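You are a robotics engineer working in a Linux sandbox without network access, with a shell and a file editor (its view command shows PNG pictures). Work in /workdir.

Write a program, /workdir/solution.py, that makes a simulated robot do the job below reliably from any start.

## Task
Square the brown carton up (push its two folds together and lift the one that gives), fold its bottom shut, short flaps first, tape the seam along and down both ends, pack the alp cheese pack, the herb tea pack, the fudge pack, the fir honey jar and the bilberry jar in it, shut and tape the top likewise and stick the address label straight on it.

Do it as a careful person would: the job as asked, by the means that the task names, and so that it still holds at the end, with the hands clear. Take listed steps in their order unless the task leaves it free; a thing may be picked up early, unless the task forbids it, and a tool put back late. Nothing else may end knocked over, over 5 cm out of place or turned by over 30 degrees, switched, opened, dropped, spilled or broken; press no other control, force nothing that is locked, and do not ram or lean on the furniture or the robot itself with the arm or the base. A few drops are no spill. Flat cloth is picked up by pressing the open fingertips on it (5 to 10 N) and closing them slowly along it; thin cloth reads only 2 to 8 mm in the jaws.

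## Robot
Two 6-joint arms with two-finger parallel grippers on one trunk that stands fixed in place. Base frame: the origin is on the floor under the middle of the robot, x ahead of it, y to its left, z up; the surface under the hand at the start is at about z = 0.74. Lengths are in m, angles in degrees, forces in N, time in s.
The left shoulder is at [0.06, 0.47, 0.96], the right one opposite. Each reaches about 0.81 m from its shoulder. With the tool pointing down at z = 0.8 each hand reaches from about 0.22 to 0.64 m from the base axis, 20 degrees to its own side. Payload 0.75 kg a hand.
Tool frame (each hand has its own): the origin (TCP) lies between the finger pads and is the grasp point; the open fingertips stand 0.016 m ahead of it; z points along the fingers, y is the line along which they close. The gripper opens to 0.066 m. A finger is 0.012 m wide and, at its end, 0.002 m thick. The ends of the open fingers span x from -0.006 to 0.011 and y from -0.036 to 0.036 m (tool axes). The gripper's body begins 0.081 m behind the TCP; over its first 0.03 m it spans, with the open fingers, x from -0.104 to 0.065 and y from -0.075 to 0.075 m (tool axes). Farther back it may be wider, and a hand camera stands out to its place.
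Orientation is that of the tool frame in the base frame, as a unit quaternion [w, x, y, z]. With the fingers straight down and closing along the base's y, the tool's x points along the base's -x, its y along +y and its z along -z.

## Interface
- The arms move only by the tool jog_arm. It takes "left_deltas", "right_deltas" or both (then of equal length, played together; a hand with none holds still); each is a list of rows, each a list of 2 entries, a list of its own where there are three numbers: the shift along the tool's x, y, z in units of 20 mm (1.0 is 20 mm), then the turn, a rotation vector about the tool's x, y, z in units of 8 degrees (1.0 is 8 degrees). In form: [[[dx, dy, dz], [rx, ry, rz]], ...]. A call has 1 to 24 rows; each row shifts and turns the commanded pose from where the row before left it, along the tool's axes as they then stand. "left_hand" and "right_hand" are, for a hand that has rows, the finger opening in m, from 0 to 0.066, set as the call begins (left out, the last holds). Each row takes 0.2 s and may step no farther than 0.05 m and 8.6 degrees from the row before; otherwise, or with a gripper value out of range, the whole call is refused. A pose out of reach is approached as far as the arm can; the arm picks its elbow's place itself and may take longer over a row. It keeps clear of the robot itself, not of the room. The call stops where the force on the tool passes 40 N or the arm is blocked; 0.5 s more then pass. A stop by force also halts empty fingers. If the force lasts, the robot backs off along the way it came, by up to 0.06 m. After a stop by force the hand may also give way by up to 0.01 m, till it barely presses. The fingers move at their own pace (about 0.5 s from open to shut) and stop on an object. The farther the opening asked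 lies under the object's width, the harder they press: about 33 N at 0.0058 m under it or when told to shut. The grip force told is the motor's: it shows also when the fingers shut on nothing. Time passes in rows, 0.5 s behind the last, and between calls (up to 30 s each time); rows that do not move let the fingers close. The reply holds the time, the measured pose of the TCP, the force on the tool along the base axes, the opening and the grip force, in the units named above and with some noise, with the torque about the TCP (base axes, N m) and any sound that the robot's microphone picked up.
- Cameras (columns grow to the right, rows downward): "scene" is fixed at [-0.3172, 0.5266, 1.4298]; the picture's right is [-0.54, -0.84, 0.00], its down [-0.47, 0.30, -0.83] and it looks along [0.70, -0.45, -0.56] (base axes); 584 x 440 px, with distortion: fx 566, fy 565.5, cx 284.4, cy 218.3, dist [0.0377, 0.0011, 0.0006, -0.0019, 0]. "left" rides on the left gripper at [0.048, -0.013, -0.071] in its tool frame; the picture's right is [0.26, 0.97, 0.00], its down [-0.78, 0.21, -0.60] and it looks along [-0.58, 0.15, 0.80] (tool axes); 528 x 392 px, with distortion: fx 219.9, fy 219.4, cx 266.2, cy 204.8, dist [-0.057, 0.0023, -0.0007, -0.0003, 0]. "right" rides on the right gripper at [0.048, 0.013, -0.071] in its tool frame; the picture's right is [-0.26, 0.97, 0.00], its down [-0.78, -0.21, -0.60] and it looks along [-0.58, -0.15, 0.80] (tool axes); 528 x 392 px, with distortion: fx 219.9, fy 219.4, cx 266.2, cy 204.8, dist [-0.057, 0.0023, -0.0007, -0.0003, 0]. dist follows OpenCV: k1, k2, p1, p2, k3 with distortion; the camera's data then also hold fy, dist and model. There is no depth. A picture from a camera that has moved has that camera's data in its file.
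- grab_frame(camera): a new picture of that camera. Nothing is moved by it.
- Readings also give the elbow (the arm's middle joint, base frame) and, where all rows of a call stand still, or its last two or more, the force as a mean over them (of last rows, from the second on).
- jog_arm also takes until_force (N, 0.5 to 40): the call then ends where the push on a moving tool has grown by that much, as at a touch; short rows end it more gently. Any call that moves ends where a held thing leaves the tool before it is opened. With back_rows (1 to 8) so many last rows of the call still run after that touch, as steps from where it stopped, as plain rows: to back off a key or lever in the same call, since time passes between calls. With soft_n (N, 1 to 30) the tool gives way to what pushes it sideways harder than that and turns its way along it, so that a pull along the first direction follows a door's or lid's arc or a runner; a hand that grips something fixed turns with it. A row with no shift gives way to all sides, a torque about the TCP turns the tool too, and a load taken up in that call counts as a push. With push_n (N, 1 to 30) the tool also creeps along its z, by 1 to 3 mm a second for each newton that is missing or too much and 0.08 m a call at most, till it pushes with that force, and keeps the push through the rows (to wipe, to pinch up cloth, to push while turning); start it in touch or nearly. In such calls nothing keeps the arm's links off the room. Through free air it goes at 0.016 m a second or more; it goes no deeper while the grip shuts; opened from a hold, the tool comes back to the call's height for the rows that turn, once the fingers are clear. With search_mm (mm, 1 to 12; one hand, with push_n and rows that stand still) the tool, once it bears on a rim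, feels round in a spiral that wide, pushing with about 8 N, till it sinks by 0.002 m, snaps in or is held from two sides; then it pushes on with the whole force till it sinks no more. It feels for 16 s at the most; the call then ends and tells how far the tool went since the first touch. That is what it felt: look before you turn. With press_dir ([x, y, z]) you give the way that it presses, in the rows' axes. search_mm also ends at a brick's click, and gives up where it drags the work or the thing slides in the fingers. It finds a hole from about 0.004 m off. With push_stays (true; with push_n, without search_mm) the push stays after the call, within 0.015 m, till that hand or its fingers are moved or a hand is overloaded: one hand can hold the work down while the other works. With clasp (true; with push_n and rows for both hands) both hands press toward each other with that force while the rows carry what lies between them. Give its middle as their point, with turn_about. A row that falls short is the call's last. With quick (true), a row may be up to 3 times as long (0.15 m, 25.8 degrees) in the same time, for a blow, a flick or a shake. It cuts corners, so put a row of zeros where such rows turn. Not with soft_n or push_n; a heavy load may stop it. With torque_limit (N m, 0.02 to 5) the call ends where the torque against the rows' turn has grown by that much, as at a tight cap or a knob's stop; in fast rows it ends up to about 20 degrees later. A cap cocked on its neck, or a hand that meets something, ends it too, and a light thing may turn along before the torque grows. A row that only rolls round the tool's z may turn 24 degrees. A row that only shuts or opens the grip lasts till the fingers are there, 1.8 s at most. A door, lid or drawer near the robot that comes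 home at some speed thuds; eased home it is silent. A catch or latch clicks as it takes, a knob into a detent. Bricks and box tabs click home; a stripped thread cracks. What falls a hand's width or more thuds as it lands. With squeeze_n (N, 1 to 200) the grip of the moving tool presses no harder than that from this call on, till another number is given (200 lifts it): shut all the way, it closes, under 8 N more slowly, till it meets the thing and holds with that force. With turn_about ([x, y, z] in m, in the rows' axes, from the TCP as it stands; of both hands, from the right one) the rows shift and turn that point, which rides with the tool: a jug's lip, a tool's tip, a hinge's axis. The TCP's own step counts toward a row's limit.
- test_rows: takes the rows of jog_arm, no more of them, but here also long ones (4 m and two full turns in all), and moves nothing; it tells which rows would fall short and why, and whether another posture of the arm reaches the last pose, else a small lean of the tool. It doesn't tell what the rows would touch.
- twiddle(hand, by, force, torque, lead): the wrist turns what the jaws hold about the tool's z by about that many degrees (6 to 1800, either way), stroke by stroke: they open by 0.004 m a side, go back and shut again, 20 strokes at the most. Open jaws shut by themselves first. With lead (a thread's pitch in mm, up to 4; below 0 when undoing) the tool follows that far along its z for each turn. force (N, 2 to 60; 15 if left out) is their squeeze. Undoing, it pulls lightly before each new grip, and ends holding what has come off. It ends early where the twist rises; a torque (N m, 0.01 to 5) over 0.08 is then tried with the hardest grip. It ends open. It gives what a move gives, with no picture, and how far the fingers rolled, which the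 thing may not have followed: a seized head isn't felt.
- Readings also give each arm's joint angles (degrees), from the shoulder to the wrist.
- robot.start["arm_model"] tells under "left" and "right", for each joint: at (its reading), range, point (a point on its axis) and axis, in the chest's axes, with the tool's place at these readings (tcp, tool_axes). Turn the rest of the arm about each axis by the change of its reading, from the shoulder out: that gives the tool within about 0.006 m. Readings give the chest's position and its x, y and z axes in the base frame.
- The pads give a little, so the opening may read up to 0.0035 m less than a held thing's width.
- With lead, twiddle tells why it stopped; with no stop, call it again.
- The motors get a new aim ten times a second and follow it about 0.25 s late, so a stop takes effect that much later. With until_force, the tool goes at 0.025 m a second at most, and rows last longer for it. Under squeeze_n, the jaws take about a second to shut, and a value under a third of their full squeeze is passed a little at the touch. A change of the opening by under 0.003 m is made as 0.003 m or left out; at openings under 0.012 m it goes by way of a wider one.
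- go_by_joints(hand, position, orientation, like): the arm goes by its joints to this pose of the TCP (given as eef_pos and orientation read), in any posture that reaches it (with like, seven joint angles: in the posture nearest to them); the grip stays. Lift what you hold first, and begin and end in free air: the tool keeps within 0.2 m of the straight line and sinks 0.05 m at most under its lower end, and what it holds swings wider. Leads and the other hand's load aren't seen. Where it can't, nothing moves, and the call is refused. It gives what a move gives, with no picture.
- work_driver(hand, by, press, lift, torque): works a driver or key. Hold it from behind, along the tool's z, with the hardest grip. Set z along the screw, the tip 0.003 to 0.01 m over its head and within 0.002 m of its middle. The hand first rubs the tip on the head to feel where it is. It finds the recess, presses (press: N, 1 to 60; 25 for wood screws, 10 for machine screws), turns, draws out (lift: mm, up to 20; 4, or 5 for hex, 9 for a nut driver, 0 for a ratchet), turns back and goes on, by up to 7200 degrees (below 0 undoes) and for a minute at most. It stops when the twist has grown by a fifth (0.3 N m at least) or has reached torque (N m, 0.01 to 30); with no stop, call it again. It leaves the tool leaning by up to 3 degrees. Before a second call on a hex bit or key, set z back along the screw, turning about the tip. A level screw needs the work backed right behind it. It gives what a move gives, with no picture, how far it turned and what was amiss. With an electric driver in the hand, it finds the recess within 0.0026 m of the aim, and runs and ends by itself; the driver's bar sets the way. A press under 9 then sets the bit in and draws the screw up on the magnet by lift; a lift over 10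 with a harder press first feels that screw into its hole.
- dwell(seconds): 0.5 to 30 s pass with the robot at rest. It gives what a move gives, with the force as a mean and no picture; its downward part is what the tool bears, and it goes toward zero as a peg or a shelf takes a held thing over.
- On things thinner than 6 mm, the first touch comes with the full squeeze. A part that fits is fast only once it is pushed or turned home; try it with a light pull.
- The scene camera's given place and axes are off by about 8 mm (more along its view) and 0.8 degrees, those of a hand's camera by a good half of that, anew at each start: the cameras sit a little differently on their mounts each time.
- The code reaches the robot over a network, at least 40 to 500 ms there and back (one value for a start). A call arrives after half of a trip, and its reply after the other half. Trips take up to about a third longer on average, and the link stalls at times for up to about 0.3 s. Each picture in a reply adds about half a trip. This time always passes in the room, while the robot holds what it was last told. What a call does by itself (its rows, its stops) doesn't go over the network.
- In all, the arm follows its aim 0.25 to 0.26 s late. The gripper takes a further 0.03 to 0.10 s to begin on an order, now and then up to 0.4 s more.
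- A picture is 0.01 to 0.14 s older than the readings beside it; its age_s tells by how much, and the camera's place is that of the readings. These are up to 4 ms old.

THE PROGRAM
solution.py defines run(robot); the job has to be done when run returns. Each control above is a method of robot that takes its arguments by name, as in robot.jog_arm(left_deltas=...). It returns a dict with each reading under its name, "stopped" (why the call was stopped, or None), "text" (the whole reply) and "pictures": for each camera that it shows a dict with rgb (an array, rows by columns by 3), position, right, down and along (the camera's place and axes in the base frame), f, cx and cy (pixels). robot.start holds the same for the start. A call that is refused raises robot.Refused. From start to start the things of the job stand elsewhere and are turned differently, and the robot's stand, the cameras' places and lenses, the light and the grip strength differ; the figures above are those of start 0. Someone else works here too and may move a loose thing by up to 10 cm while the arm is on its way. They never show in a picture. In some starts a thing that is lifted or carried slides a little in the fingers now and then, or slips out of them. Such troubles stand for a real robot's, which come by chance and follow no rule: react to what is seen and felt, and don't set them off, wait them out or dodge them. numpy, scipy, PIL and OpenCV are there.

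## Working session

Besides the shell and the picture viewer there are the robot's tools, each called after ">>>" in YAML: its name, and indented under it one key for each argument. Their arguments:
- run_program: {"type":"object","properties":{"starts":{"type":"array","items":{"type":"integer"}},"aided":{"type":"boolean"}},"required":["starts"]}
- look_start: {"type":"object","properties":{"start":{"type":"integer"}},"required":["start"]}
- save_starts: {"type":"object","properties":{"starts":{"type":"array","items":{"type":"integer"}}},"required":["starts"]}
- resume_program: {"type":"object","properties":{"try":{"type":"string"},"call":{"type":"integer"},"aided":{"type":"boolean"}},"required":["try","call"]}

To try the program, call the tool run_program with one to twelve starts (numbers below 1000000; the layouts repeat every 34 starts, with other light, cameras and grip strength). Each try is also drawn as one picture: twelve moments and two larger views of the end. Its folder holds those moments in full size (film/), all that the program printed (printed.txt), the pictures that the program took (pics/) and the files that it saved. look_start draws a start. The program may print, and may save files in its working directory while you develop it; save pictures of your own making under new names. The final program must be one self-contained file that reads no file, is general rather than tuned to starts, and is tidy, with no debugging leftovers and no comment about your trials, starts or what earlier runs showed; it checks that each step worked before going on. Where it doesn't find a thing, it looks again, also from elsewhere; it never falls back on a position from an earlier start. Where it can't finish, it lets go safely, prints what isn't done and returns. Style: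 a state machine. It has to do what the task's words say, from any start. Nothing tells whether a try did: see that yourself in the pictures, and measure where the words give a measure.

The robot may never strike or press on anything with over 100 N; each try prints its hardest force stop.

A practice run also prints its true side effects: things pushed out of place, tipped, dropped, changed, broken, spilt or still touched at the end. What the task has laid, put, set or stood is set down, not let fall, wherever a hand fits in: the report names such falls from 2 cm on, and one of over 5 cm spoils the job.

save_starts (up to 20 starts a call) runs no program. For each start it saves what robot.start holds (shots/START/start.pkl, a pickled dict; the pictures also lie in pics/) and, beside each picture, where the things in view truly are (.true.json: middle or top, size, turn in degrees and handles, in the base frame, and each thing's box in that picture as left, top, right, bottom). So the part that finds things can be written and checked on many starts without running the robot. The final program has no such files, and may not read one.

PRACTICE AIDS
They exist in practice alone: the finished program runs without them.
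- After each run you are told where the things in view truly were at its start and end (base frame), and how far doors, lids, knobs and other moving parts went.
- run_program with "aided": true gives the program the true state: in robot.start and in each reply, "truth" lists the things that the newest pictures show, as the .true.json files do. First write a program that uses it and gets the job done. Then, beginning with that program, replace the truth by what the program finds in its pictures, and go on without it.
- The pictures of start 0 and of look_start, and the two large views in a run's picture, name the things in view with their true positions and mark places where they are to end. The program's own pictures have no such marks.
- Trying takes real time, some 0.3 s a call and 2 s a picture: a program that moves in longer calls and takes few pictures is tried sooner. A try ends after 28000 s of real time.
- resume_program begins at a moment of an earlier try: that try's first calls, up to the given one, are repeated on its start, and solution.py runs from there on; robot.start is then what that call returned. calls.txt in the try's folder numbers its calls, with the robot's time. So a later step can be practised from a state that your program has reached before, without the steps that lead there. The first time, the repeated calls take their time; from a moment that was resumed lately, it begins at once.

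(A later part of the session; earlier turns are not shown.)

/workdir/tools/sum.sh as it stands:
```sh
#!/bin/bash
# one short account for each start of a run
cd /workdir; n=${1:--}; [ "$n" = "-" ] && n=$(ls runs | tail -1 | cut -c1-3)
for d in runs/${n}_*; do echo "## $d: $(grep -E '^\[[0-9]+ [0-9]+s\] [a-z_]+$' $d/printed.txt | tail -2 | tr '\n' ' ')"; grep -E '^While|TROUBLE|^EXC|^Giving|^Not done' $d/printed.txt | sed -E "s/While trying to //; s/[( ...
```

>>> run_program:
  starts: [0,3,7,8,13,14,16,19,20,27]
  aided: true

```text
start 0: the program ran to its end; ended at 393 s after 241 calls; force stops 1, the hardest at 40 N; side effects: none; picture: runs/071_start0/film.png
truly, at the start (base frame, m): brown carton middle [0.387, -0.003, 0.742], turned -63.0 degrees; alp cheese pack middle [0.303, 0.24, 0.761], turned -24.0 degrees; brown carton inside top [0.342, -0.026, 0.828], turned -63.0 degrees; herb tea pack middle [0.356, 0.435, 0.762], turned -78.0 degrees; fudge pack middle [0.427, 0.233, 0.756], turned 44.0 degrees; fir honey jar middle [0.523, 0.209, 0.764], turned 104.0 degrees; bilberry jar middle [0.3, 0.335, 0.764], turned -164.0 degrees; address label middle [0.483, -0.588, 0.815], turned -68.0 degrees; brown carton left bottom flap middle [0.286, -0.016, 0.749], turned to 0.0 degrees (shut 90.0, open 0.0); brown carton front bottom flap middle [0.299, -0.049, 0.742], turned to 0.0 degrees (shut 90.0, open 0.0); brown carton left wall middle [0.37, 0.028, 0.749], turned to 2.0 degrees (shut 90.0, open 0.0); brown carton back bottom flap middle [0.376, -0.2, 0.752], turned to 0.0 degrees (shut 90.0, open 0.0); brown carton back wall middle [0.464, -0.154, 0.752], turned to 178.0 degrees (shut 90.0, open 0.0); brown carton left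 top flap middle [0.455, 0.071, 0.749], turned to 0.0 degrees (shut 90.0, open 0.0); brown carton front top flap middle [0.474, 0.042, 0.742], turned to 0.0 degrees (shut 90.0, open 0.0); brown carton back top flap middle [0.552, -0.109, 0.752], turned to 0.0 degrees (shut 90.0, open 0.0)
truly, at the end (base frame, m): brown carton middle [0.399, 0.012, 0.881], turned -13.0 degrees; alp cheese pack middle [0.301, 0.246, 0.761], turned -20.0 degrees; brown carton inside top [0.419, 0.096, 0.931], turned -13.0 degrees; herb tea pack middle [0.356, 0.435, 0.762], turned -78.0 degrees; fudge pack middle [0.417, 0.247, 0.756], turned 46.0 degrees; fir honey jar middle [0.523, 0.209, 0.764], turned 104.0 degrees; bilberry jar middle [0.3, 0.335, 0.764], turned -164.0 degrees; address label middle [0.483, -0.588, 0.815], turned -68.0 degrees; brown carton back bottom flap middle [0.445, 0.177, 0.98], turned to 3.5 degrees (shut 90.0, open 0.0); brown carton back wall middle [0.446, 0.179, 0.881], turned to 92.3 degrees (shut 90.0, open 0.0); brown carton left bottom flap middle [0.346, 0.112, 0.934], turned to 88.3 degrees (shut 90.0, open 0.0); brown carton left wall middle [0.304, 0.124, 0.881], turned to 87.7 degrees (shut 90.0, open 0.0); brown carton back top flap middle [0.446, 0.179, 0.783], turned to 0.8 degrees (shut 90.0, open 0.0); red tape gun middle [0.53, -0.407, 0.769], turned -15.0 degrees; label feeder middle [0.507, -0.578, 0.777], turned -68.0 degrees; brown carton left top flap middle [0.304, 0.124, 0.787], turned to 0.0 degrees (shut 90.0, open 0.0)
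truly, parts that move: brown carton left bottom flap turns from 90 (shut) to 0 (open) degrees: 0 at the start, 0 to 148.5 on the way, 88.3 at the end; brown carton front bottom flap turns from 90 (shut) to 0 (open) degrees: 0 at the start, 0 to 47.7 on the way, 24.5 at the end; brown carton left wall turns from 90 (shut) to 0 (open) degrees: 2 at the start, 2 to 135 on the way, 87.7 at the end; brown carton back bottom flap turns from 90 (shut) to 0 (open) degrees: 0 at the start, -2.6 to 17.6 on the way, 3.5 at the end; brown carton back wall turns from 90 (shut) to 0 (open) degrees: 178 at the start, 45 to 178 on the way, 92.3 at the end; brown carton left top flap turns from 90 (shut) to 0 (open) degrees: 0 at the start, 0 to 0 on the way, 0 at the end; brown carton front top flap turns from 90 (shut) to 0 (open) degrees: 0 at the start, 0 to 1.5 on the way, 1.5 at the end; brown carton back top flap turns from 90 (shut) to 0 (open) degrees: 0 at the start, 0 to 5.2 on the way, 0.8 at the end

start 3: the program ran to its end; ended at 1168 s after 780 calls; force stops 0; side effects: none; picture: runs/071_start3/film.png
truly, at the start (base frame, m): brown carton middle [0.468, -0.015, 0.742], turned -90.0 degrees; alp cheese pack middle [0.333, 0.167, 0.761], turned 174.0 degrees; brown carton inside top [0.418, -0.015, 0.828], turned -90.0 degrees; herb tea pack middle [0.388, 0.36, 0.762], turned 97.0 degrees; fudge pack middle [0.648, 0.151, 0.756], turned 177.0 degrees; fir honey jar middle [0.596, 0.253, 0.764], turned 78.0 degrees; bilberry jar middle [0.526, 0.28, 0.764], turned 0.0 degrees; address label middle [0.443, -0.55, 0.815], turned -90.0 degrees; brown carton left bottom flap middle [0.373, 0.02, 0.749], turned to 0.0 degrees (shut 90.0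, open 0.0); brown carton left wall middle [0.468, 0.02, 0.749], turned to 2.0 degrees (shut 90.0, open 0.0); brown carton front bottom flap middle [0.369, -0.015, 0.742], turned to 0.0 degrees (shut 90.0, open 0.0); brown carton back bottom flap middle [0.369, -0.185, 0.752], turned to 0.0 degrees (shut 90.0, open 0.0); brown carton left top flap middle [0.563, 0.02, 0.749], turned to 0.0 degrees (shut 90.0, open 0.0); brown carton right bottom flap middle [0.373, -0.22, 0.745], turned to -0.0 degrees (shut 90.0, open 0.0); brown carton front top flap middle [0.567, -0.015, 0.742], turned to 0.0 degrees (shut 90.0, open 0.0); brown carton back wall middle [0.468, -0.185, 0.752], turned to 178.0 degrees (shut 90.0, open 0.0)
truly, at the end (base frame, m): brown carton middle [0.398, 0.076, 0.797], turned -21.0 degrees; address label middle [0.355, -0.043, 0.855], turned 67.0 degrees; red tape gun middle [0.497, -0.392, 0.769], turned -6.0 degrees; label feeder middle [0.469, -0.55, 0.777], turned -90.0 degrees; brown carton back wall middle [0.339, -0.087, 0.797], turned to 91.6 degrees (shut 90.0, open 0.0); brown carton back top flap middle [0.355, -0.047, 0.853], turned to 90.2 degrees (shut 90.0, open 0.0); brown carton front top flap middle [0.382, 0.036, 0.853], turned to 90.2 degrees (shut 90.0, open 0.0); brown carton left top flap middle [0.296, 0.024, 0.849], turned to 89.9 degrees (shut 90.0, open 0.0); brown carton right top flap middle [0.441, -0.035, 0.849], turned to 89.9 degrees (shut 90.0, open 0.0); brown carton left wall middle [0.255, 0.039, 0.797], turned to 88.4 degrees (shut 90.0, open 0.0)
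truly, parts that move: brown carton left bottom flap turns from 90 (shut) to 0 (open) degrees: 0 at the start, 0 to 148.3 on the way, 89.7 at the end; brown carton left wall turns from 90 (shut) to 0 (open) degrees: 2 at the start, 2 to 135 on the way, 88.4 at the end; brown carton front bottom flap turns from 90 (shut) to 0 (open) degrees: 0 at the start, -0.7 to 90.3 on the way, 90 at the end; brown carton back bottom flap turns from 90 (shut) to 0 (open) degrees: 0 at the start, -2.6 to 90.3 on the way, 90 at the end; brown carton left top flap turns from 90 (shut) to 0 (open) degrees: 0 at the start, -84.2 to 127 on the way, 89.9 at the end; brown carton right bottom flap turns from 90 (shut) to 0 (open) degrees: -0 at the start, -0 to 146.8 on the way, 89.7 at the end; brown carton front top flap turns from 90 (shut) to 0 (open) degrees: 0 at the start, -84.1 to 90.3 on the way, 90.2 at the end; brown carton back wall turns from 90 (shut) to 0 (open) degrees: 178 at the start, 45 to 178 on the way, 91.6 at the end

start 7: the program ran to its end; ended at 669 s after 477 calls; force stops 0; side effects: none; picture: runs/071_start7/film.png
truly, at the start (base frame, m): brown carton middle [0.444, 0.122, 0.742], turned -85.0 degrees; alp cheese pack middle [0.327, 0.489, 0.761], turned 155.0 degrees; brown carton inside top [0.394, 0.117, 0.828], turned -85.0 degrees; herb tea pack middle [0.355, 0.345, 0.762], turned 125.0 degrees; fudge pack middle [0.512, 0.517, 0.756], turned -175.0 degrees; fir honey jar middle [0.497, 0.349, 0.764], turned 45.0 degrees; bilberry jar middle [0.249, 0.34, 0.764], turned 5.0 degrees; address label middle [0.255, -0.421, 0.815], turned -99.0 degrees; label feeder middle [0.281, -0.425, 0.777], turned -99.0 degrees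; red tape gun middle [0.431, -0.259, 0.769], turned 1.0 degrees; brown carton left bottom flap middle [0.346, 0.147, 0.749], turned to 0.0 degrees (shut 90.0, open 0.0); brown carton left wall middle [0.44, 0.156, 0.749], turned to 2.0 degrees (shut 90.0, open 0.0); brown carton left top flap middle [0.535, 0.165, 0.749], turned to 0.0 degrees (shut 90.0, open 0.0); brown carton front bottom flap middle [0.345, 0.112, 0.742], turned to 0.0 degrees (shut 90.0, open 0.0)
truly, at the end (base frame, m): brown carton middle [0.305, -0.104, 0.881], turned -24.0 degrees; alp cheese pack middle [0.327, 0.489, 0.761], turned 155.0 degrees; brown carton inside top [0.34, -0.025, 0.931], turned -24.0 degrees; herb tea pack middle [0.355, 0.345, 0.762], turned 125.0 degrees; fudge pack middle [0.512, 0.517, 0.756], turned -175.0 degrees; fir honey jar middle [0.497, 0.349, 0.764], turned 45.0 degrees; bilberry jar middle [0.249, 0.34, 0.764], turned 5.0 degrees; address label middle [0.255, -0.421, 0.815], turned -99.0 degrees; label feeder middle [0.281, -0.425, 0.777], turned -99.0 degrees; red tape gun middle [0.44, -0.281, 0.769], turned 2.0 degrees; brown carton front bottom flap middle [0.322, -0.064, 0.937], turned to 90.2 degrees (shut 90.0, open 0.0); brown carton right bottom flap middle [0.412, -0.057, 0.933], turned to 90.0 degrees (shut 90.0, open 0.0); brown carton back wall middle [0.376, 0.054, 0.881], turned to 90.2 degrees (shut 90.0, open 0.0); brown carton right wall middle [0.452, -0.075, 0.881], turned to 89.8 degrees (shut 90.0, open 0.0); brown carton front top flap middle [0.305, -0.104, 0.783], turned to 0.0 degrees (shut 90.0, open 0.0); brown carton back bottom flap middle [0.359, 0.015, 0.937], turned to 90.3 degrees (shut 90.0, open 0.0)
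truly, parts that move: brown carton left bottom flap turns from 90 (shut) to 0 (open) degrees: 0 at the start, 0 to 148.1 on the way, 90 at the end; brown carton left wall turns from 90 (shut) to 0 (open) degrees: 2 at the start, 2 to 135 on the way, 89.8 at the end; brown carton left top flap turns from 90 (shut) to 0 (open) degrees: 0 at the start, 0 to 0.2 on the way, 0.2 at the end; brown carton front bottom flap turns from 90 (shut) to 0 (open) degrees: 0 at the start, -1.5 to 90.3 on the way, 90.2 at the end; brown carton front top flap turns from 90 (shut) to 0 (open) degrees: 0 at the start, 0 to 1.5 on the way, 0 at the end; brown carton right bottom flap turns from 90 (shut) to 0 (open) degrees: -0 at the start, -0.1 to 146.6 on the way, 90 at the end; brown carton back bottom flap turns from 90 (shut) to 0 (open) degrees: 0 at the start, -2.5 to 90.3 on the way, 90.3 at the end; brown carton back wall turns from 90 (shut) to 0 (open) degrees: 178 at the start, 45 to 178 on the way, 90.2 at the end

start 8: the program ran to its end; ended at 305 s after 180 calls; force stops 0; side effects: none; picture: runs/071_start8/film.png
truly, at the start (base frame, m): brown carton middle [0.307, -0.055, 0.742], turned -59.0 degrees; alp cheese pack middle [0.343, 0.34, 0.761], turned 3.0 degrees; brown carton inside top [0.265, -0.081, 0.828], turned -59.0 degrees; herb tea pack middle [0.582, 0.154, 0.762], turned -50.0 degrees; fudge pack middle [0.334, 0.189, 0.756], turned 69.0 degrees; fir honey jar middle [0.227, 0.194, 0.764], turned -135.0 degrees; bilberry jar middle [0.426, 0.223, 0.764], turned -172.0 degrees; address label middle [0.289, -0.568, 0.815], turned -72.0 degrees; brown carton back wall middle [0.395, -0.201, 0.752], turned to 178.0 degrees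 (shut 90.0, open 0.0); brown carton back top flap middle [0.479, -0.15, 0.752], turned to 0.0 degrees (shut 90.0, open 0.0); brown carton back bottom flap middle [0.31, -0.252, 0.752], turned to 0.0 degrees (shut 90.0, open 0.0); red tape gun middle [0.469, -0.379, 0.769], turned 10.0 degrees; brown carton left top flap middle [0.371, 0.024, 0.749], turned to 0.0 degrees (shut 90.0, open 0.0); brown carton front top flap middle [0.392, -0.004, 0.742], turned to 0.0 degrees (shut 90.0, open 0.0); brown carton left wall middle [0.289, -0.025, 0.749], turned to 2.0 degrees (shut 90.0, open 0.0); brown carton front bottom flap middle [0.222, -0.106, 0.742], turned to 0.0 degrees (shut 90.0, open 0.0)
truly, at the end (base frame, m): brown carton middle [0.399, 0.101, 0.77], turned -72.0 degrees; alp cheese pack middle [0.343, 0.34, 0.761], turned 3.0 degrees; brown carton inside top [0.358, 0.066, 0.855], turned -72.0 degrees; herb tea pack middle [0.582, 0.154, 0.762], turned -50.0 degrees; fudge pack middle [0.511, 0.344, 0.756], turned 91.0 degrees; bilberry jar middle [0.426, 0.225, 0.764], turned -172.0 degrees; address label middle [0.289, -0.568, 0.815], turned -72.0 degrees; red tape gun middle [0.43, -0.396, 0.769], turned -6.0 degrees; label feeder middle [0.314, -0.56, 0.777], turned -72.0 degrees; brown carton left wall middle [0.388, 0.131, 0.813], turned to 20.9 degrees (shut 90.0, open 0.0); brown carton left top flap middle [0.479, 0.161, 0.813], turned to 0.4 degrees (shut 90.0, open 0.0); brown carton left bottom flap middle [0.298, 0.102, 0.813], turned to -0.3 degrees (shut 90.0, open 0.0); brown carton back bottom flap middle [0.358, -0.091, 0.795], turned to 0.1 degrees (shut 90.0, open 0.0); brown carton right bottom flap middle [0.371, -0.12, 0.752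], turned to 0.1 degrees (shut 90.0, open 0.0); brown carton front top flap middle [0.492, 0.132, 0.77], turned to 0.0 degrees (shut 90.0, open 0.0); brown carton front bottom flap middle [0.305, 0.07, 0.771], turned to 0.9 degrees (shut 90.0, open 0.0)
truly, parts that move: brown carton back wall turns from 90 (shut) to 0 (open) degrees: 178 at the start, 95 to 178 on the way, 159.1 at the end; brown carton back top flap turns from 90 (shut) to 0 (open) degrees: 0 at the start, 0 to 0.2 on the way, 0.2 at the end; brown carton back bottom flap turns from 90 (shut) to 0 (open) degrees: 0 at the start, 0 to 0.1 on the way, 0.1 at the end; brown carton left top flap turns from 90 (shut) to 0 (open) degrees: 0 at the start, 0 to 0.4 on the way, 0.4 at the end; brown carton front top flap turns from 90 (shut) to 0 (open) degrees: 0 at the start, 0 to 0.1 on the way, 0 at the end; brown carton left wall turns from 90 (shut) to 0 (open) degrees: 2 at the start, 2 to 85 on the way, 20.9 at the end; brown carton front bottom flap turns from 90 (shut) to 0 (open) degrees: 0 at the start, 0 to 0.9 on the way, 0.9 at the end; brown carton left bottom flap turns from 90 (shut) to 0 (open) degrees: 0 at the start, -0.3 to 0 on the way, -0.3 at the end

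start 13: the program ran to its end; ended at 1178 s after 746 calls; force stops 0; side effects: none; picture: runs/071_start13/film.png
truly, at the start (base frame, m): brown carton middle [0.429, 0.049, 0.742], turned -90.0 degrees; alp cheese pack middle [0.462, 0.295, 0.761], turned 77.0 degrees; brown carton inside top [0.38, 0.049, 0.828], turned -90.0 degrees; herb tea pack middle [0.319, 0.277, 0.762], turned -89.0 degrees; fudge pack middle [0.557, 0.233, 0.756], turned -94.0 degrees; fir honey jar middle [0.355, 0.416, 0.764], turned 12.0 degrees; bilberry jar middle [0.565, 0.409, 0.764], turned 56.0 degrees; address label middle [0.308, -0.531, 0.815], turned -77.0 degrees; brown carton back bottom flap middle [0.329, -0.12, 0.752], turned to 0.0 degrees (shut 90.0, open 0.0); brown carton back wall middle [0.428, -0.121, 0.752], turned to 178.0 degrees (shut 90.0, open 0.0); brown carton front bottom flap middle [0.331, 0.05, 0.742], turned to 0.0 degrees (shut 90.0, open 0.0); brown carton left bottom flap middle [0.335, 0.085, 0.749], turned to 0.0 degrees (shut 90.0, open 0.0); brown carton left wall middle [0.43, 0.084, 0.749], turned to 2.0 degrees (shut 90.0, open 0.0); brown carton back top flap middle [0.527, -0.122, 0.752], turned to 0.0 degrees (shut 90.0, open 0.0); brown carton front top flap middle [0.528, 0.048, 0.742], turned to 0.0 degrees (shut 90.0, open 0.0); brown carton left top flap middle [0.525, 0.083, 0.749], turned to 0.0 degrees (shut 90.0, open 0.0)
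truly, at the end (base frame, m): brown carton middle [0.396, 0.069, 0.797], turned -26.0 degrees; address label middle [0.343, -0.048, 0.855], turned -116.0 degrees; label feeder middle [0.333, -0.525, 0.777], turned -77.0 degrees; red tape gun middle [0.489, -0.34, 0.769], turned -6.0 degrees; brown carton back wall middle [0.323, -0.089, 0.797], turned to 91.2 degrees (shut 90.0, open 0.0); brown carton back top flap middle [0.342, -0.05, 0.853], turned to 90.2 degrees (shut 90.0, open 0.0); brown carton right top flap middle [0.43, -0.045, 0.849], turned to 89.9 degrees (shut 90.0, open 0.0); brown carton front top flap middle [0.377, 0.03, 0.853], turned to 90.2 degrees (shut 90.0, open 0.0); brown carton left top flap middle [0.289, 0.025, 0.849], turned to 89.9 degrees (shut 90.0, open 0.0); brown carton right wall middle [0.469, -0.063, 0.797], turned to 88.8 degrees (shut 90.0, open 0.0); brown carton left wall middle [0.25, 0.043, 0.797], turned to 88.8 degrees (shut 90.0, open 0.0)
truly, parts that move: brown carton back bottom flap turns from 90 (shut) to 0 (open) degrees: 0 at the start, -2.5 to 90.3 on the way, 90 at the end; brown carton back wall turns from 90 (shut) to 0 (open) degrees: 178 at the start, 45 to 178 on the way, 91.2 at the end; brown carton front bottom flap turns from 90 (shut) to 0 (open) degrees: 0 at the start, -1.5 to 90.3 on the way, 90 at the end; brown carton left bottom flap turns from 90 (shut) to 0 (open) degrees: 0 at the start, 0 to 139.5 on the way, 89.7 at the end; brown carton left wall turns from 90 (shut) to 0 (open) degrees: 2 at the start, 2 to 135 on the way, 88.8 at the end; brown carton back top flap turns from 90 (shut) to 0 (open) degrees: 0 at the start, -83.3 to 90.3 on the way, 90.2 at the end; brown carton front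 top flap turns from 90 (shut) to 0 (open) degrees: 0 at the start, -80.3 to 90.3 on the way, 90.2 at the end; brown carton left top flap turns from 90 (shut) to 0 (open) degrees: 0 at the start, -82.8 to 127 on the way, 89.9 at the end

start 14: the program ran to its end; ended at 542 s after 320 calls; force stops 0; side effects: none; picture: runs/071_start14/film.png
truly, at the start (base frame, m): brown carton middle [0.418, 0.185, 0.742], turned -90.0 degrees; alp cheese pack middle [0.325, 0.599, 0.761], turned 145.0 degrees; brown carton inside top [0.368, 0.185, 0.828], turned -90.0 degrees; herb tea pack middle [0.349, 0.374, 0.762], turned -170.0 degrees; fudge pack middle [0.542, 0.551, 0.756], turned 47.0 degrees; fir honey jar middle [0.304, 0.496, 0.764], turned -117.0 degrees; bilberry jar middle [0.449, 0.589, 0.764], turned -148.0 degrees; address label middle [0.393, -0.35, 0.815], turned -90.0 degrees; brown carton back bottom flap middle [0.319, 0.015, 0.752], turned to 0.0 degrees (shut 90.0, open 0.0); brown carton back wall middle [0.418, 0.015, 0.752], turned to 178.0 degrees (shut 90.0, open 0.0); brown carton back top flap middle [0.517, 0.015, 0.752], turned to 0.0 degrees (shut 90.0, open 0.0); red tape gun middle [0.432, -0.193, 0.769], turned 5.0 degrees; brown carton front bottom flap middle [0.319, 0.185, 0.742], turned to 0.0 degrees (shut 90.0, open 0.0); brown carton left bottom flap middle [0.323, 0.22, 0.749], turned to 0.0 degrees (shut 90.0, open 0.0); brown carton left wall middle [0.418, 0.22, 0.749], turned to 2.0 degrees (shut 90.0, open 0.0); brown carton front top flap middle [0.517, 0.185, 0.742], turned to 0.0 degrees (shut 90.0, open 0.0)
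truly, at the end (base frame, m): brown carton middle [0.304, -0.114, 0.881], turned -30.0 degrees; alp cheese pack middle [0.325, 0.599, 0.761], turned 145.0 degrees; herb tea pack middle [0.349, 0.374, 0.762], turned -170.0 degrees; fudge pack middle [0.542, 0.551, 0.756], turned 47.0 degrees; fir honey jar middle [0.304, 0.496, 0.764], turned -117.0 degrees; bilberry jar middle [0.449, 0.589, 0.764], turned -148.0 degrees; address label middle [0.39, -0.359, 0.815], turned -85.0 degrees; label feeder middle [0.416, -0.357, 0.777], turned -85.0 degrees; brown carton front bottom flap middle [0.32, -0.085, 0.965], turned to 49.6 degrees (shut 90.0, open 0.0); brown carton right bottom flap middle [0.418, -0.078, 0.934], turned to 89.2 degrees (shut 90.0, open 0.0); brown carton right wall middle [0.455, -0.1, 0.881], turned to 87.7 degrees (shut 90.0, open 0.0); red tape gun middle [0.469, -0.225, 0.769], turned -1.0 degrees; brown carton front top flap middle [0.304, -0.114, 0.783], turned to 0.4 degrees (shut 90.0, open 0.0); brown carton back wall middle [0.395, 0.034, 0.881], turned to 92.3 degrees (shut 90.0, open 0.0); brown carton right top flap middle [0.455, -0.1, 0.787], turned to 1.0 degrees (shut 90.0, open 0.0); brown carton back bottom flap middle [0.379, 0.005, 0.965], turned to 49.8 degrees (shut 90.0, open 0.0)
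truly, parts that move: brown carton back bottom flap turns from 90 (shut) to 0 (open) degrees: 0 at the start, -2.6 to 90.3 on the way, 49.8 at the end; brown carton back wall turns from 90 (shut) to 0 (open) degrees: 178 at the start, 45 to 178 on the way, 92.3 at the end; brown carton back top flap turns from 90 (shut) to 0 (open) degrees: 0 at the start, -0.9 to 1.6 on the way, 1 at the end; brown carton front bottom flap turns from 90 (shut) to 0 (open) degrees: 0 at the start, -1.5 to 90.3 on the way, 49.6 at the end; brown carton left bottom flap turns from 90 (shut) to 0 (open) degrees: 0 at the start, 0 to 139.1 on the way, 88.8 at the end; brown carton left wall turns from 90 (shut) to 0 (open) degrees: 2 at the start, 2 to 91.3 on the way, 87.7 at the end; brown carton front top flap turns from 90 (shut) to 0 (open) degrees: 0 at the start, 0 to 2.4 on the way, 0.4 at the end; brown carton left top flap turns from 90 (shut) to 0 (open) degrees: 0 at the start, 0 to 0.2 on the way, 0.2 at the end

start 16: the program ran to its end; ended at 1527 s after 1010 calls; force stops 0; side effects: none; picture: runs/071_start16/film.png
truly, at the start (base frame, m): brown carton middle [0.432, -0.001, 0.742], turned -81.0 degrees; alp cheese pack middle [0.408, 0.294, 0.761], turned 88.0 degrees; brown carton inside top [0.383, -0.009, 0.828], turned -81.0 degrees; herb tea pack middle [0.509, 0.207, 0.762], turned -87.0 degrees; fudge pack middle [0.621, 0.192, 0.756], turned -109.0 degrees; fir honey jar middle [0.603, 0.349, 0.764], turned -4.0 degrees; bilberry jar middle [0.419, 0.435, 0.764], turned -85.0 degrees; address label middle [0.553, -0.518, 0.815], turned -96.0 degrees; brown carton front bottom flap middle [0.335, -0.016, 0.742], turned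 to 0.0 degrees (shut 90.0, open 0.0); brown carton left bottom flap middle [0.333, 0.019, 0.749], turned to 0.0 degrees (shut 90.0, open 0.0); brown carton back bottom flap middle [0.361, -0.184, 0.752], turned to 0.0 degrees (shut 90.0, open 0.0); brown carton right bottom flap middle [0.371, -0.218, 0.745], turned to -0.0 degrees (shut 90.0, open 0.0); brown carton left wall middle [0.427, 0.034, 0.749], turned to 2.0 degrees (shut 90.0, open 0.0); brown carton back wall middle [0.459, -0.169, 0.752], turned to 178.0 degrees (shut 90.0, open 0.0); brown carton right wall middle [0.465, -0.203, 0.745], turned to 2.0 degrees (shut 90.0, open 0.0); brown carton left top flap middle [0.52, 0.049, 0.749], turned to 0.0 degrees (shut 90.0, open 0.0)
truly, at the end (base frame, m): brown carton middle [0.434, 0.073, 0.797], turned -26.0 degrees; address label middle [0.378, -0.041, 0.855], turned 64.0 degrees; label feeder middle [0.579, -0.521, 0.777], turned -96.0 degrees; brown carton back wall middle [0.36, -0.084, 0.797], turned to 90.4 degrees (shut 90.0, open 0.0); brown carton back top flap middle [0.378, -0.045, 0.853], turned to 90.2 degrees (shut 90.0, open 0.0); brown carton left top flap middle [0.326, 0.029, 0.849], turned to 89.9 degrees (shut 90.0, open 0.0); brown carton front top flap middle [0.415, 0.034, 0.853], turned to 90.2 degrees (shut 90.0, open 0.0); red tape gun middle [0.609, -0.347, 0.769], turned -4.0 degrees; brown carton left wall middle [0.287, 0.047, 0.797], turned to 89.6 degrees (shut 90.0, open 0.0); brown carton right top flap middle [0.468, -0.04, 0.849], turned to 89.9 degrees (shut 90.0, open 0.0)
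truly, parts that move: brown carton front bottom flap turns from 90 (shut) to 0 (open) degrees: 0 at the start, -1.5 to 90.3 on the way, 90 at the end; brown carton left bottom flap turns from 90 (shut) to 0 (open) degrees: 0 at the start, 0 to 140.5 on the way, 89.7 at the end; brown carton back bottom flap turns from 90 (shut) to 0 (open) degrees: 0 at the start, -2.6 to 90.3 on the way, 90 at the end; brown carton right bottom flap turns from 90 (shut) to 0 (open) degrees: -0 at the start, -0 to 152.4 on the way, 89.7 at the end; brown carton left wall turns from 90 (shut) to 0 (open) degrees: 2 at the start, 2 to 135 on the way, 89.6 at the end; brown carton back wall turns from 90 (shut) to 0 (open) degrees: 178 at the start, 45 to 178 on the way, 90.4 at the end; brown carton right wall turns from 90 (shut) to 0 (open) degrees: 2 at the start, 2 to 91.2 on the way, 89.6 at the end; brown carton left top flap turns from 90 (shut) to 0 (open) degrees: 0 at the start, -81.6 to 122.4 on the way, 89.9 at the end

start 19: the program ran to its end; ended at 120 s after 82 calls; force stops 0; side effects: none; picture: runs/071_start19/film.png
truly, at the start (base frame, m): brown carton middle [0.454, 0.193, 0.742], turned -85.0 degrees; alp cheese pack middle [0.413, 0.384, 0.761], turned 50.0 degrees; brown carton inside top [0.404, 0.189, 0.828], turned -85.0 degrees; herb tea pack middle [0.594, 0.365, 0.762], turned -34.0 degrees; fudge pack middle [0.616, 0.505, 0.756], turned 20.0 degrees; fir honey jar middle [0.458, 0.491, 0.764], turned 47.0 degrees; bilberry jar middle [0.714, 0.472, 0.764], turned -84.0 degrees; address label middle [0.527, -0.366, 0.815], turned -110.0 degrees; brown carton back bottom flap middle [0.37, 0.015, 0.752], turned to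 0.0 degrees (shut 90.0, open 0.0); brown carton front bottom flap middle [0.355, 0.185, 0.742], turned to 0.0 degrees (shut 90.0, open 0.0); brown carton back wall middle [0.468, 0.023, 0.752], turned to 178.0 degrees (shut 90.0, open 0.0); brown carton left bottom flap middle [0.356, 0.22, 0.749], turned to 0.0 degrees (shut 90.0, open 0.0); brown carton left wall middle [0.451, 0.228, 0.749], turned to 2.0 degrees (shut 90.0, open 0.0); brown carton back top flap middle [0.567, 0.032, 0.752], turned to 0.0 degrees (shut 90.0, open 0.0); brown carton front top flap middle [0.552, 0.201, 0.742], turned to 0.0 degrees (shut 90.0, open 0.0); brown carton left top flap middle [0.546, 0.236, 0.749], turned to 0.0 degrees (shut 90.0, open 0.0)
truly, at the end (base frame, m): alp cheese pack middle [0.413, 0.384, 0.761], turned 50.0 degrees; brown carton inside top [0.404, 0.189, 0.828], turned -85.0 degrees; herb tea pack middle [0.594, 0.365, 0.762], turned -34.0 degrees; fudge pack middle [0.616, 0.505, 0.756], turned 20.0 degrees; fir honey jar middle [0.458, 0.491, 0.764], turned 47.0 degrees; bilberry jar middle [0.714, 0.472, 0.764], turned -84.0 degrees; address label middle [0.527, -0.366, 0.815], turned -110.0 degrees; brown carton left bottom flap middle [0.356, 0.22, 0.749], turned to 0.0 degrees (shut 90.0, open 0.0); label feeder middle [0.552, -0.375, 0.777], turned -110.0 degrees; brown carton left wall middle [0.451, 0.228, 0.749], turned to 2.0 degrees (shut 90.0, open 0.0); brown carton front bottom flap middle [0.355, 0.185, 0.742], turned to 0.0 degrees (shut 90.0, open 0.0); brown carton left top flap middle [0.546, 0.236, 0.749], turned to 0.0 degrees (shut 90.0, open 0.0); brown carton front top flap middle [0.552, 0.201, 0.742], turned to 0.0 degrees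 (shut 90.0, open 0.0); red tape gun middle [0.55, -0.18, 0.769], turned -1.0 degrees
truly, parts that move: brown carton back bottom flap turns from 90 (shut) to 0 (open) degrees: 0 at the start, 0 to 0 on the way, 0 at the end; brown carton front bottom flap turns from 90 (shut) to 0 (open) degrees: 0 at the start, 0 to 0 on the way, 0 at the end; brown carton back wall turns from 90 (shut) to 0 (open) degrees: 178 at the start, 178 to 178 on the way, 178 at the end; brown carton left bottom flap turns from 90 (shut) to 0 (open) degrees: 0 at the start, 0 to 0 on the way, 0 at the end; brown carton left wall turns from 90 (shut) to 0 (open) degrees: 2 at the start, 2 to 2 on the way, 2 at the end; brown carton back top flap turns from 90 (shut) to 0 (open) degrees: 0 at the start, 0 to 0 on the way, 0 at the end; brown carton front top flap turns from 90 (shut) to 0 (open) degrees: 0 at the start, 0 to 0 on the way, 0 at the end; brown carton left top flap turns from 90 (shut) to 0 (open) degrees: 0 at the start, 0 to 0 on the way, 0 at the end

start 20: the program ran to its end; ended at 1331 s after 694 calls; force stops 0; side effects: none; picture: runs/071_start20/film.png
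truly, at the start (base frame, m): brown carton middle [0.466, 0.204, 0.742], turned -101.0 degrees; alp cheese pack middle [0.271, 0.341, 0.761], turned -90.0 degrees; brown carton inside top [0.417, 0.213, 0.828], turned -101.0 degrees; herb tea pack middle [0.403, 0.4, 0.762], turned -87.0 degrees; fudge pack middle [0.39, 0.507, 0.756], turned -147.0 degrees; fir honey jar middle [0.272, 0.543, 0.764], turned 2.0 degrees; bilberry jar middle [0.531, 0.507, 0.764], turned 172.0 degrees; address label middle [0.416, -0.368, 0.815], turned -81.0 degrees; brown carton back bottom flap middle [0.338, 0.055, 0.752], turned to 0.0 degrees (shut 90.0, open 0.0); brown carton back wall middle [0.435, 0.037, 0.752], turned to 178.0 degrees (shut 90.0, open 0.0); red tape gun middle [0.406, -0.166, 0.769], turned 7.0 degrees; brown carton back top flap middle [0.532, 0.019, 0.752], turned to 0.0 degrees (shut 90.0, open 0.0); brown carton front bottom flap middle [0.369, 0.222, 0.742], turned to 0.0 degrees (shut 90.0, open 0.0); brown carton left bottom flap middle [0.379, 0.256, 0.749], turned to 0.0 degrees (shut 90.0, open 0.0); brown carton left wall middle [0.473, 0.238, 0.749], turned to 2.0 degrees (shut 90.0, open 0.0); brown carton front top flap middle [0.563, 0.186, 0.742], turned to 0.0 degrees (shut 90.0, open 0.0)
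truly, at the end (base frame, m): brown carton middle [0.443, 0.368, 0.797], turned 12.0 degrees; herb tea pack middle [0.386, 0.308, 0.77], turned -79.0 degrees; fir honey jar middle [0.529, 0.246, 0.773], turned -168.0 degrees; bilberry jar middle [0.541, 0.488, 0.765], turned -170.0 degrees; address label middle [0.416, -0.368, 0.815], turned -81.0 degrees; brown carton front top flap middle [0.437, 0.396, 0.886], turned to -41.1 degrees (shut 90.0, open 0.0); brown carton left top flap middle [0.313, 0.252, 0.879], turned to -45.5 degrees (shut 90.0, open 0.0); brown carton left wall middle [0.343, 0.259, 0.797], turned to 88.4 degrees (shut 90.0, open 0.0); label feeder middle [0.442, -0.363, 0.777], turned -81.0 degrees; brown carton back top flap middle [0.488, 0.17, 0.884], turned to -43.8 degrees (shut 90.0, open 0.0); brown carton left bottom flap middle [0.385, 0.269, 0.746], turned to 89.7 degrees (shut 90.0, open 0.0); brown carton front bottom flap middle [0.452, 0.326, 0.742], turned to 90.0 degrees (shut 90.0, open 0.0); brown carton right top flap middle [0.612, 0.315, 0.879], turned to -45.5 degrees (shut 90.0, open 0.0); brown carton back wall middle [0.482, 0.199, 0.798], turned to 91.6 degrees (shut 90.0, open 0.0); red tape gun middle [0.467, -0.228, 0.769], turned 9.0 degrees; brown carton right wall middle [0.582, 0.308, 0.797], turned to 88.4 degrees (shut 90.0, open 0.0)
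truly, parts that move: brown carton back bottom flap turns from 90 (shut) to 0 (open) degrees: 0 at the start, -2.5 to 90.3 on the way, 90 at the end; brown carton back wall turns from 90 (shut) to 0 (open) degrees: 178 at the start, 45 to 178 on the way, 91.6 at the end; brown carton back top flap turns from 90 (shut) to 0 (open) degrees: 0 at the start, -82.3 to 1.6 on the way, -43.8 at the end; brown carton front bottom flap turns from 90 (shut) to 0 (open) degrees: 0 at the start, -1.4 to 90.3 on the way, 90 at the end; brown carton left bottom flap turns from 90 (shut) to 0 (open) degrees: 0 at the start, 0 to 139.2 on the way, 89.7 at the end; brown carton left wall turns from 90 (shut) to 0 (open) degrees: 2 at the start, 2 to 135 on the way, 88.4 at the end; brown carton front top flap turns from 90 (shut) to 0 (open) degrees: 0 at the start, -97.6 to 2.8 on the way, -41.1 at the end; brown carton left top flap turns from 90 (shut) to 0 (open) degrees: 0 at the start, -85 to 0 on the way, -45.5 at the end

start 27: the program ran to its end; ended at 1596 s after 851 calls; force stops 0; side effects: none; picture: runs/071_start27/film.png
truly, at the start (base frame, m): brown carton middle [0.332, -0.044, 0.742], turned -83.0 degrees; alp cheese pack middle [0.235, 0.16, 0.761], turned -178.0 degrees; brown carton inside top [0.283, -0.05, 0.829], turned -83.0 degrees; herb tea pack middle [0.353, 0.177, 0.762], turned -159.0 degrees; fudge pack middle [0.541, 0.236, 0.756], turned 147.0 degrees; fir honey jar middle [0.492, 0.342, 0.764], turned -28.0 degrees; bilberry jar middle [0.247, 0.318, 0.764], turned 175.0 degrees; address label middle [0.32, -0.553, 0.815], turned -94.0 degrees; brown carton left wall middle [0.328, -0.009, 0.749], turned to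 2.0 degrees (shut 90.0, open 0.0); brown carton front top flap middle [0.43, -0.032, 0.742], turned to 0.0 degrees (shut 90.0, open 0.0); brown carton left top flap middle [0.422, 0.003, 0.749], turned to 0.0 degrees (shut 90.0, open 0.0); brown carton back wall middle [0.353, -0.212, 0.752], turned to 178.0 degrees (shut 90.0, open 0.0); brown carton front bottom flap middle [0.234, -0.056, 0.742], turned to 0.0 degrees (shut 90.0, open 0.0); brown carton left bottom flap middle [0.234, -0.021, 0.749], turned to 0.0 degrees (shut 90.0, open 0.0); brown carton back top flap middle [0.451, -0.2, 0.752], turned to 0.0 degrees (shut 90.0, open 0.0); brown carton back bottom flap middle [0.255, -0.225, 0.752], turned to 0.0 degrees (shut 90.0, open 0.0)
truly, at the end (base frame, m): brown carton middle [0.393, 0.072, 0.797], turned -24.0 degrees; address label middle [0.32, -0.553, 0.815], turned -94.0 degrees; red tape gun middle [0.369, -0.392, 0.769], turned -2.0 degrees; label feeder middle [0.345, -0.555, 0.777], turned -94.0 degrees; brown carton back wall middle [0.325, -0.087, 0.797], turned to 91.4 degrees (shut 90.0, open 0.0); brown carton back top flap middle [0.343, -0.048, 0.853], turned to 90.2 degrees (shut 90.0, open 0.0); brown carton front top flap middle [0.375, 0.033, 0.853], turned to 90.2 degrees (shut 90.0, open 0.0); brown carton right top flap middle [0.43, -0.041, 0.849], turned to 90.0 degrees (shut 90.0, open 0.0); brown carton left top flap middle [0.287, 0.026, 0.849], turned to 90.0 degrees (shut 90.0, open 0.0); brown carton left wall middle [0.248, 0.043, 0.797], turned to 88.6 degrees (shut 90.0, open 0.0); brown carton right wall middle [0.47, -0.058, 0.797], turned to 88.6 degrees (shut 90.0, open 0.0)
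truly, parts that move: brown carton left wall turns from 90 (shut) to 0 (open) degrees: 2 at the start, 2 to 135 on the way, 88.6 at the end; brown carton front top flap turns from 90 (shut) to 0 (open) degrees: 0 at the start, -88.9 to 90.3 on the way, 90.2 at the end; brown carton left top flap turns from 90 (shut) to 0 (open) degrees: 0 at the start, -88.1 to 127 on the way, 90 at the end; brown carton back wall turns from 90 (shut) to 0 (open) degrees: 178 at the start, 45 to 178 on the way, 91.4 at the end; brown carton front bottom flap turns from 90 (shut) to 0 (open) degrees: 0 at the start, -1.5 to 90.3 on the way, 90 at the end; brown carton left bottom flap turns from 90 (shut) to 0 (open) degrees: 0 at the start, 0 to 139 on the way, 89.7 at the end; brown carton back top flap turns from 90 (shut) to 0 (open) degrees: 0 at the start, -82.8 to 90.3 on the way, 90.2 at the end; brown carton back bottom flap turns from 90 (shut) to 0 (open) degrees: 0 at the start, -2.5 to 90.3 on the way, 90 at the end
```

```bash
cd /workdir; bash tools/sum.sh 071 7 190; grep -E 'FAIL| m-' tmp/dry.txt | cut -c1-200; wc -l tmp/dry.txt
```

```text
## runs/071_start0: [239 383s] give_up [241 393s] end 
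fold the long flaps: the arm stopped: stopped in row 16 right hand: the force on the tool passed its limit at 40 N the readings are from after the stop; the commanded pose is now the measure
fold the long flaps: the long flap does not stay over the short ones. [188 311s] TROUBLE [fold_long_flaps 1899]
fold the long flaps: the long flap does not stay over the short ones. [223 358s] TROUBLE [fold_long_flaps 1899]
fold the long flaps: the hands would be in each others way. [235 374s] TROUBLE [fold_long_flaps 1896 tuck 1877 choose_pair 1169]
Giving up at the cartons bottom with 0 of 5 goods packed. Not done: fold the long flaps and all that follows it.
## runs/071_start13: [745 1173s] rest [746 1178s] end 
take up the goods: the alp cheese pack has been moved. [336 562s] TROUBLE [pick 2327 take 2272 approach 1323]
## runs/071_start14: [318 534s] give_up [320 542s] end 
square the carton up: a finger missed its fold. [90 148s] TROUBLE [square 1643 <genexpr> 1643 gives 1618]
make its walls stay square: the walls have sunk back. [146 241s] TROUBLE [true_up 1670]
take up the tape gun: the tape gun has been moved. [281 489s] TROUBLE [fetch_gun 1936 take_gun 1528 approach 1323]
take up the tape gun: the tape gun has been moved. [292 501s] TROUBLE [fetch_gun 1936 take_gun 1528 approach 1323]
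take up the tape gun: the tape gun has been moved. [303 514s] TROUBLE [fetch_gun 1936 take_gun 1528 approach 1323]
take up the tape gun: the tape gun has been moved. [314 526s] TROUBLE [fetch_gun 1936 take_gun 1528 approach 1323]
Giving up at the cartons bottom with 0 of 5 goods packed. Not done: take up the tape gun and all that follows it.
## runs/071_start16: [1009 1522s] rest [1010 1527s] end 
make its walls stay square: the walls have sunk back. [88 147s] TROUBLE [true_up 1670]
tape the seam: the right arm cant follow its way. [278 450s] TROUBLE [tape 2043 lay_tape 2074 round_edge 2027]
tape the seam: the right arm cant follow its way. [324 524s] TROUBLE [tape 2043 lay_tape 2074 round_edge 2027]
tape the seam: the carton has got out of the tape guns reach. [336 546s] TROUBLE [tape 2039]
check the tape: there is not enough tape on the near end. [358 584s] TROUBLE [check_tape 1968]
take up the goods: the arm stopped: stopped in row 8 left hand: the held thing left the tool; the commanded pose is now the measured one. [639 1003s] TROUBLE [pick 2327 take 2278 move 430]
take up the goods: the bilberry jar is not in the hand. [712 1093s] TROUBLE [pick 2327 take 2277 check_grip 2346]
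## runs/071_start19: [81 115s] give_up [82 120s] end 
square the carton up: the right arm has no way to get there. [44 70s] TROUBLE [square 1590 choose 1154 ranked 1150]
square the carton up: the right arm has no way to get there. [55 83s] TROUBLE [square 1590 choose 1154 ranked 1150]
square the carton up: the right arm has no way to get there. [66 95s] TROUBLE [square 1590 choose 1154 ranked 1150]
square the carton up: the right arm has no way to get there. [77 108s] TROUBLE [square 1590 choose 1154 ranked 1150]
Giving up at the cartons bottom with 0 of 5 goods packed. Not done: square the carton up and all that follows it.
## runs/071_start20: [688 1306s] give_up [694 1331s] end 
square the carton up: a finger missed its fold. [71 136s] TROUBLE [square 1643 <genexpr> 1643 gives 1618]
make its walls stay square: the walls have sunk back. [116 223s] TROUBLE [true_up 1670]
check the tape: there is not enough tape on the seam. [330 646s] TROUBLE [check_tape 1968]
take up the goods: the bilberry jar is not in the hand. [645 1240s] TROUBLE [pick 2327 take 2277 check_grip 2346]
pack the goods: the carton does not show where it should be. [663 1270s] TROUBLE [put 2360 inspect 1277 find_carton 1262]
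pack the goods: the carton does not show where it should be. [670 1280s] TROUBLE [put 2360 inspect 1277 find_carton 1262]
pack the goods: the carton does not show where it should be. [677 1289s] TROUBLE [put 2360 inspect 1277 find_carton 1262]
## runs/071_start27: [850 1592s] give_up [851 1595s] end 
bring the goods within easy reach: the herb tea pack has been moved. [61 126s] TROUBLE [gather 2314 shift_thing 2303 take 2272]
fold the short flaps: the short flaps dont stay down. [216 428s] TROUBLE [fold_short_flaps 1865]
take up the goods: the herb tea pack has been moved. [505 980s] TROUBLE [pick 2327 take 2272 approach 1323]
peel the label off: a pose was out of reach. [809 1517s] TROUBLE [peel_label 2428 approach 1325 move 430]
peel the label off: a pose was out of reach. [821 1540s] TROUBLE [peel_label 2428 approach 1325 move 430]
peel the label off: a pose was out of reach. [833 1562s] TROUBLE [peel_label 2428 approach 1325 move 430]
peel the label off: a pose was out of reach. [845 1584s] TROUBLE [peel_label 2428 approach 1325 move 430]
## runs/071_start3: [779 1163s] rest [780 1168s] end 
## runs/071_start7: [468 640s] give_up [477 669s] end 
square the carton up: the folds do not give. [86 129s] TROUBLE [square 1644]
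tape the seam: the roller does not get round the cartons edge. [306 445s] TROUBLE [tape 2043 lay_tape 2074 round_edge 2029]
tape the seam: the roller does not get round the cartons edge. [380 532s] TROUBLE [tape 2043 lay_tape 2074 round_edge 2029]
tape the seam: a pose was out of reach. [390 549s] TROUBLE [tape 2036 travel 1122 travel 495]
tape the seam: the right arm cant follow its way. [463 632s] TROUBLE [tape 2043 lay_tape 2074 round_edge 2027]
Giving up at the cartons bottom with 0 of 5 goods packed. Not done: tape the seam and all that follows it.
## runs/071_start8: [179 301s] give_up [180 305s] end 
make its walls stay square: the carton was not found. [151 258s] TROUBLE [true_up 1667 find_lying 1250]
make its walls stay square: the carton was not found. [159 269s] TROUBLE [true_up 1667 find_lying 1250]
make its walls stay square: the carton was not found. [167 280s] TROUBLE [true_up 1667 find_lying 1250]
make its walls stay square: the carton was not found. [175 292s] TROUBLE [true_up 1667 find_lying 1250]
Giving up at the cartons bottom with 0 of 5 goods packed. Not done: make its walls stay square and all that follows it.
34 tmp/dry.txt
```

```bash
cd /workdir && ls && ls src tools exp && wc src/* && ls runs | tail -15
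```

```text
exp
pics
runs
shots
solution.py
src
start0
tmp
tools
exp:
d1.py
e1.py
e10.py
e11.py
e11b.py
e12.py
e13.py
e14.py
e15.py
e16.py
e17.py
e18.py
e19.py
e2.py
e20.py
e21.py
e22.py
e23.py
e24.py
e25.py
e3.py
e4.py
e5.py
e6.py
e7.py
e8.py
e9.py
e9b.py
e9c.py
e9d.py
j.py
q1.py
r.py
s1.py
tapelib.py

src:
dev.py
p0_base.py
p1_arm.py
p2_eye.py
p3_things.py
p4_cell.py
p5_setup.py
p6_shut.py
p7_pack.py
p8_label.py
p9_job.py
xlib.py

tools:
calls.py
dry.py
dry2.py
dryall.sh
ed.py
last.sh
layouts.py
log.sh
mk.sh
montage.py
off.py
short.txt
sum.sh
v.py
   108    682   8030 src/dev.py
   123    438   3430 src/p0_base.py
   375   2362  19364 src/p1_arm.py
   328   2154  16968 src/p2_eye.py
   248   1559  12174 src/p3_things.py
   251   1715  14427 src/p4_cell.py
   420   2757  23353 src/p5_setup.py
   334   2247  19062 src/p6_shut.py
   299   1955  16275 src/p7_pack.py
   144    817   7194 src/p8_label.py
    88    464   4111 src/p9_job.py
   241    993  14494 src/xlib.py
  2959  18143 158882 total
070_start14
070_start19
070_start20
070_start3
070_start8
071_start0
071_start13
071_start14
071_start16
071_start19
071_start20
071_start27
071_start3
071_start7
071_start8
```

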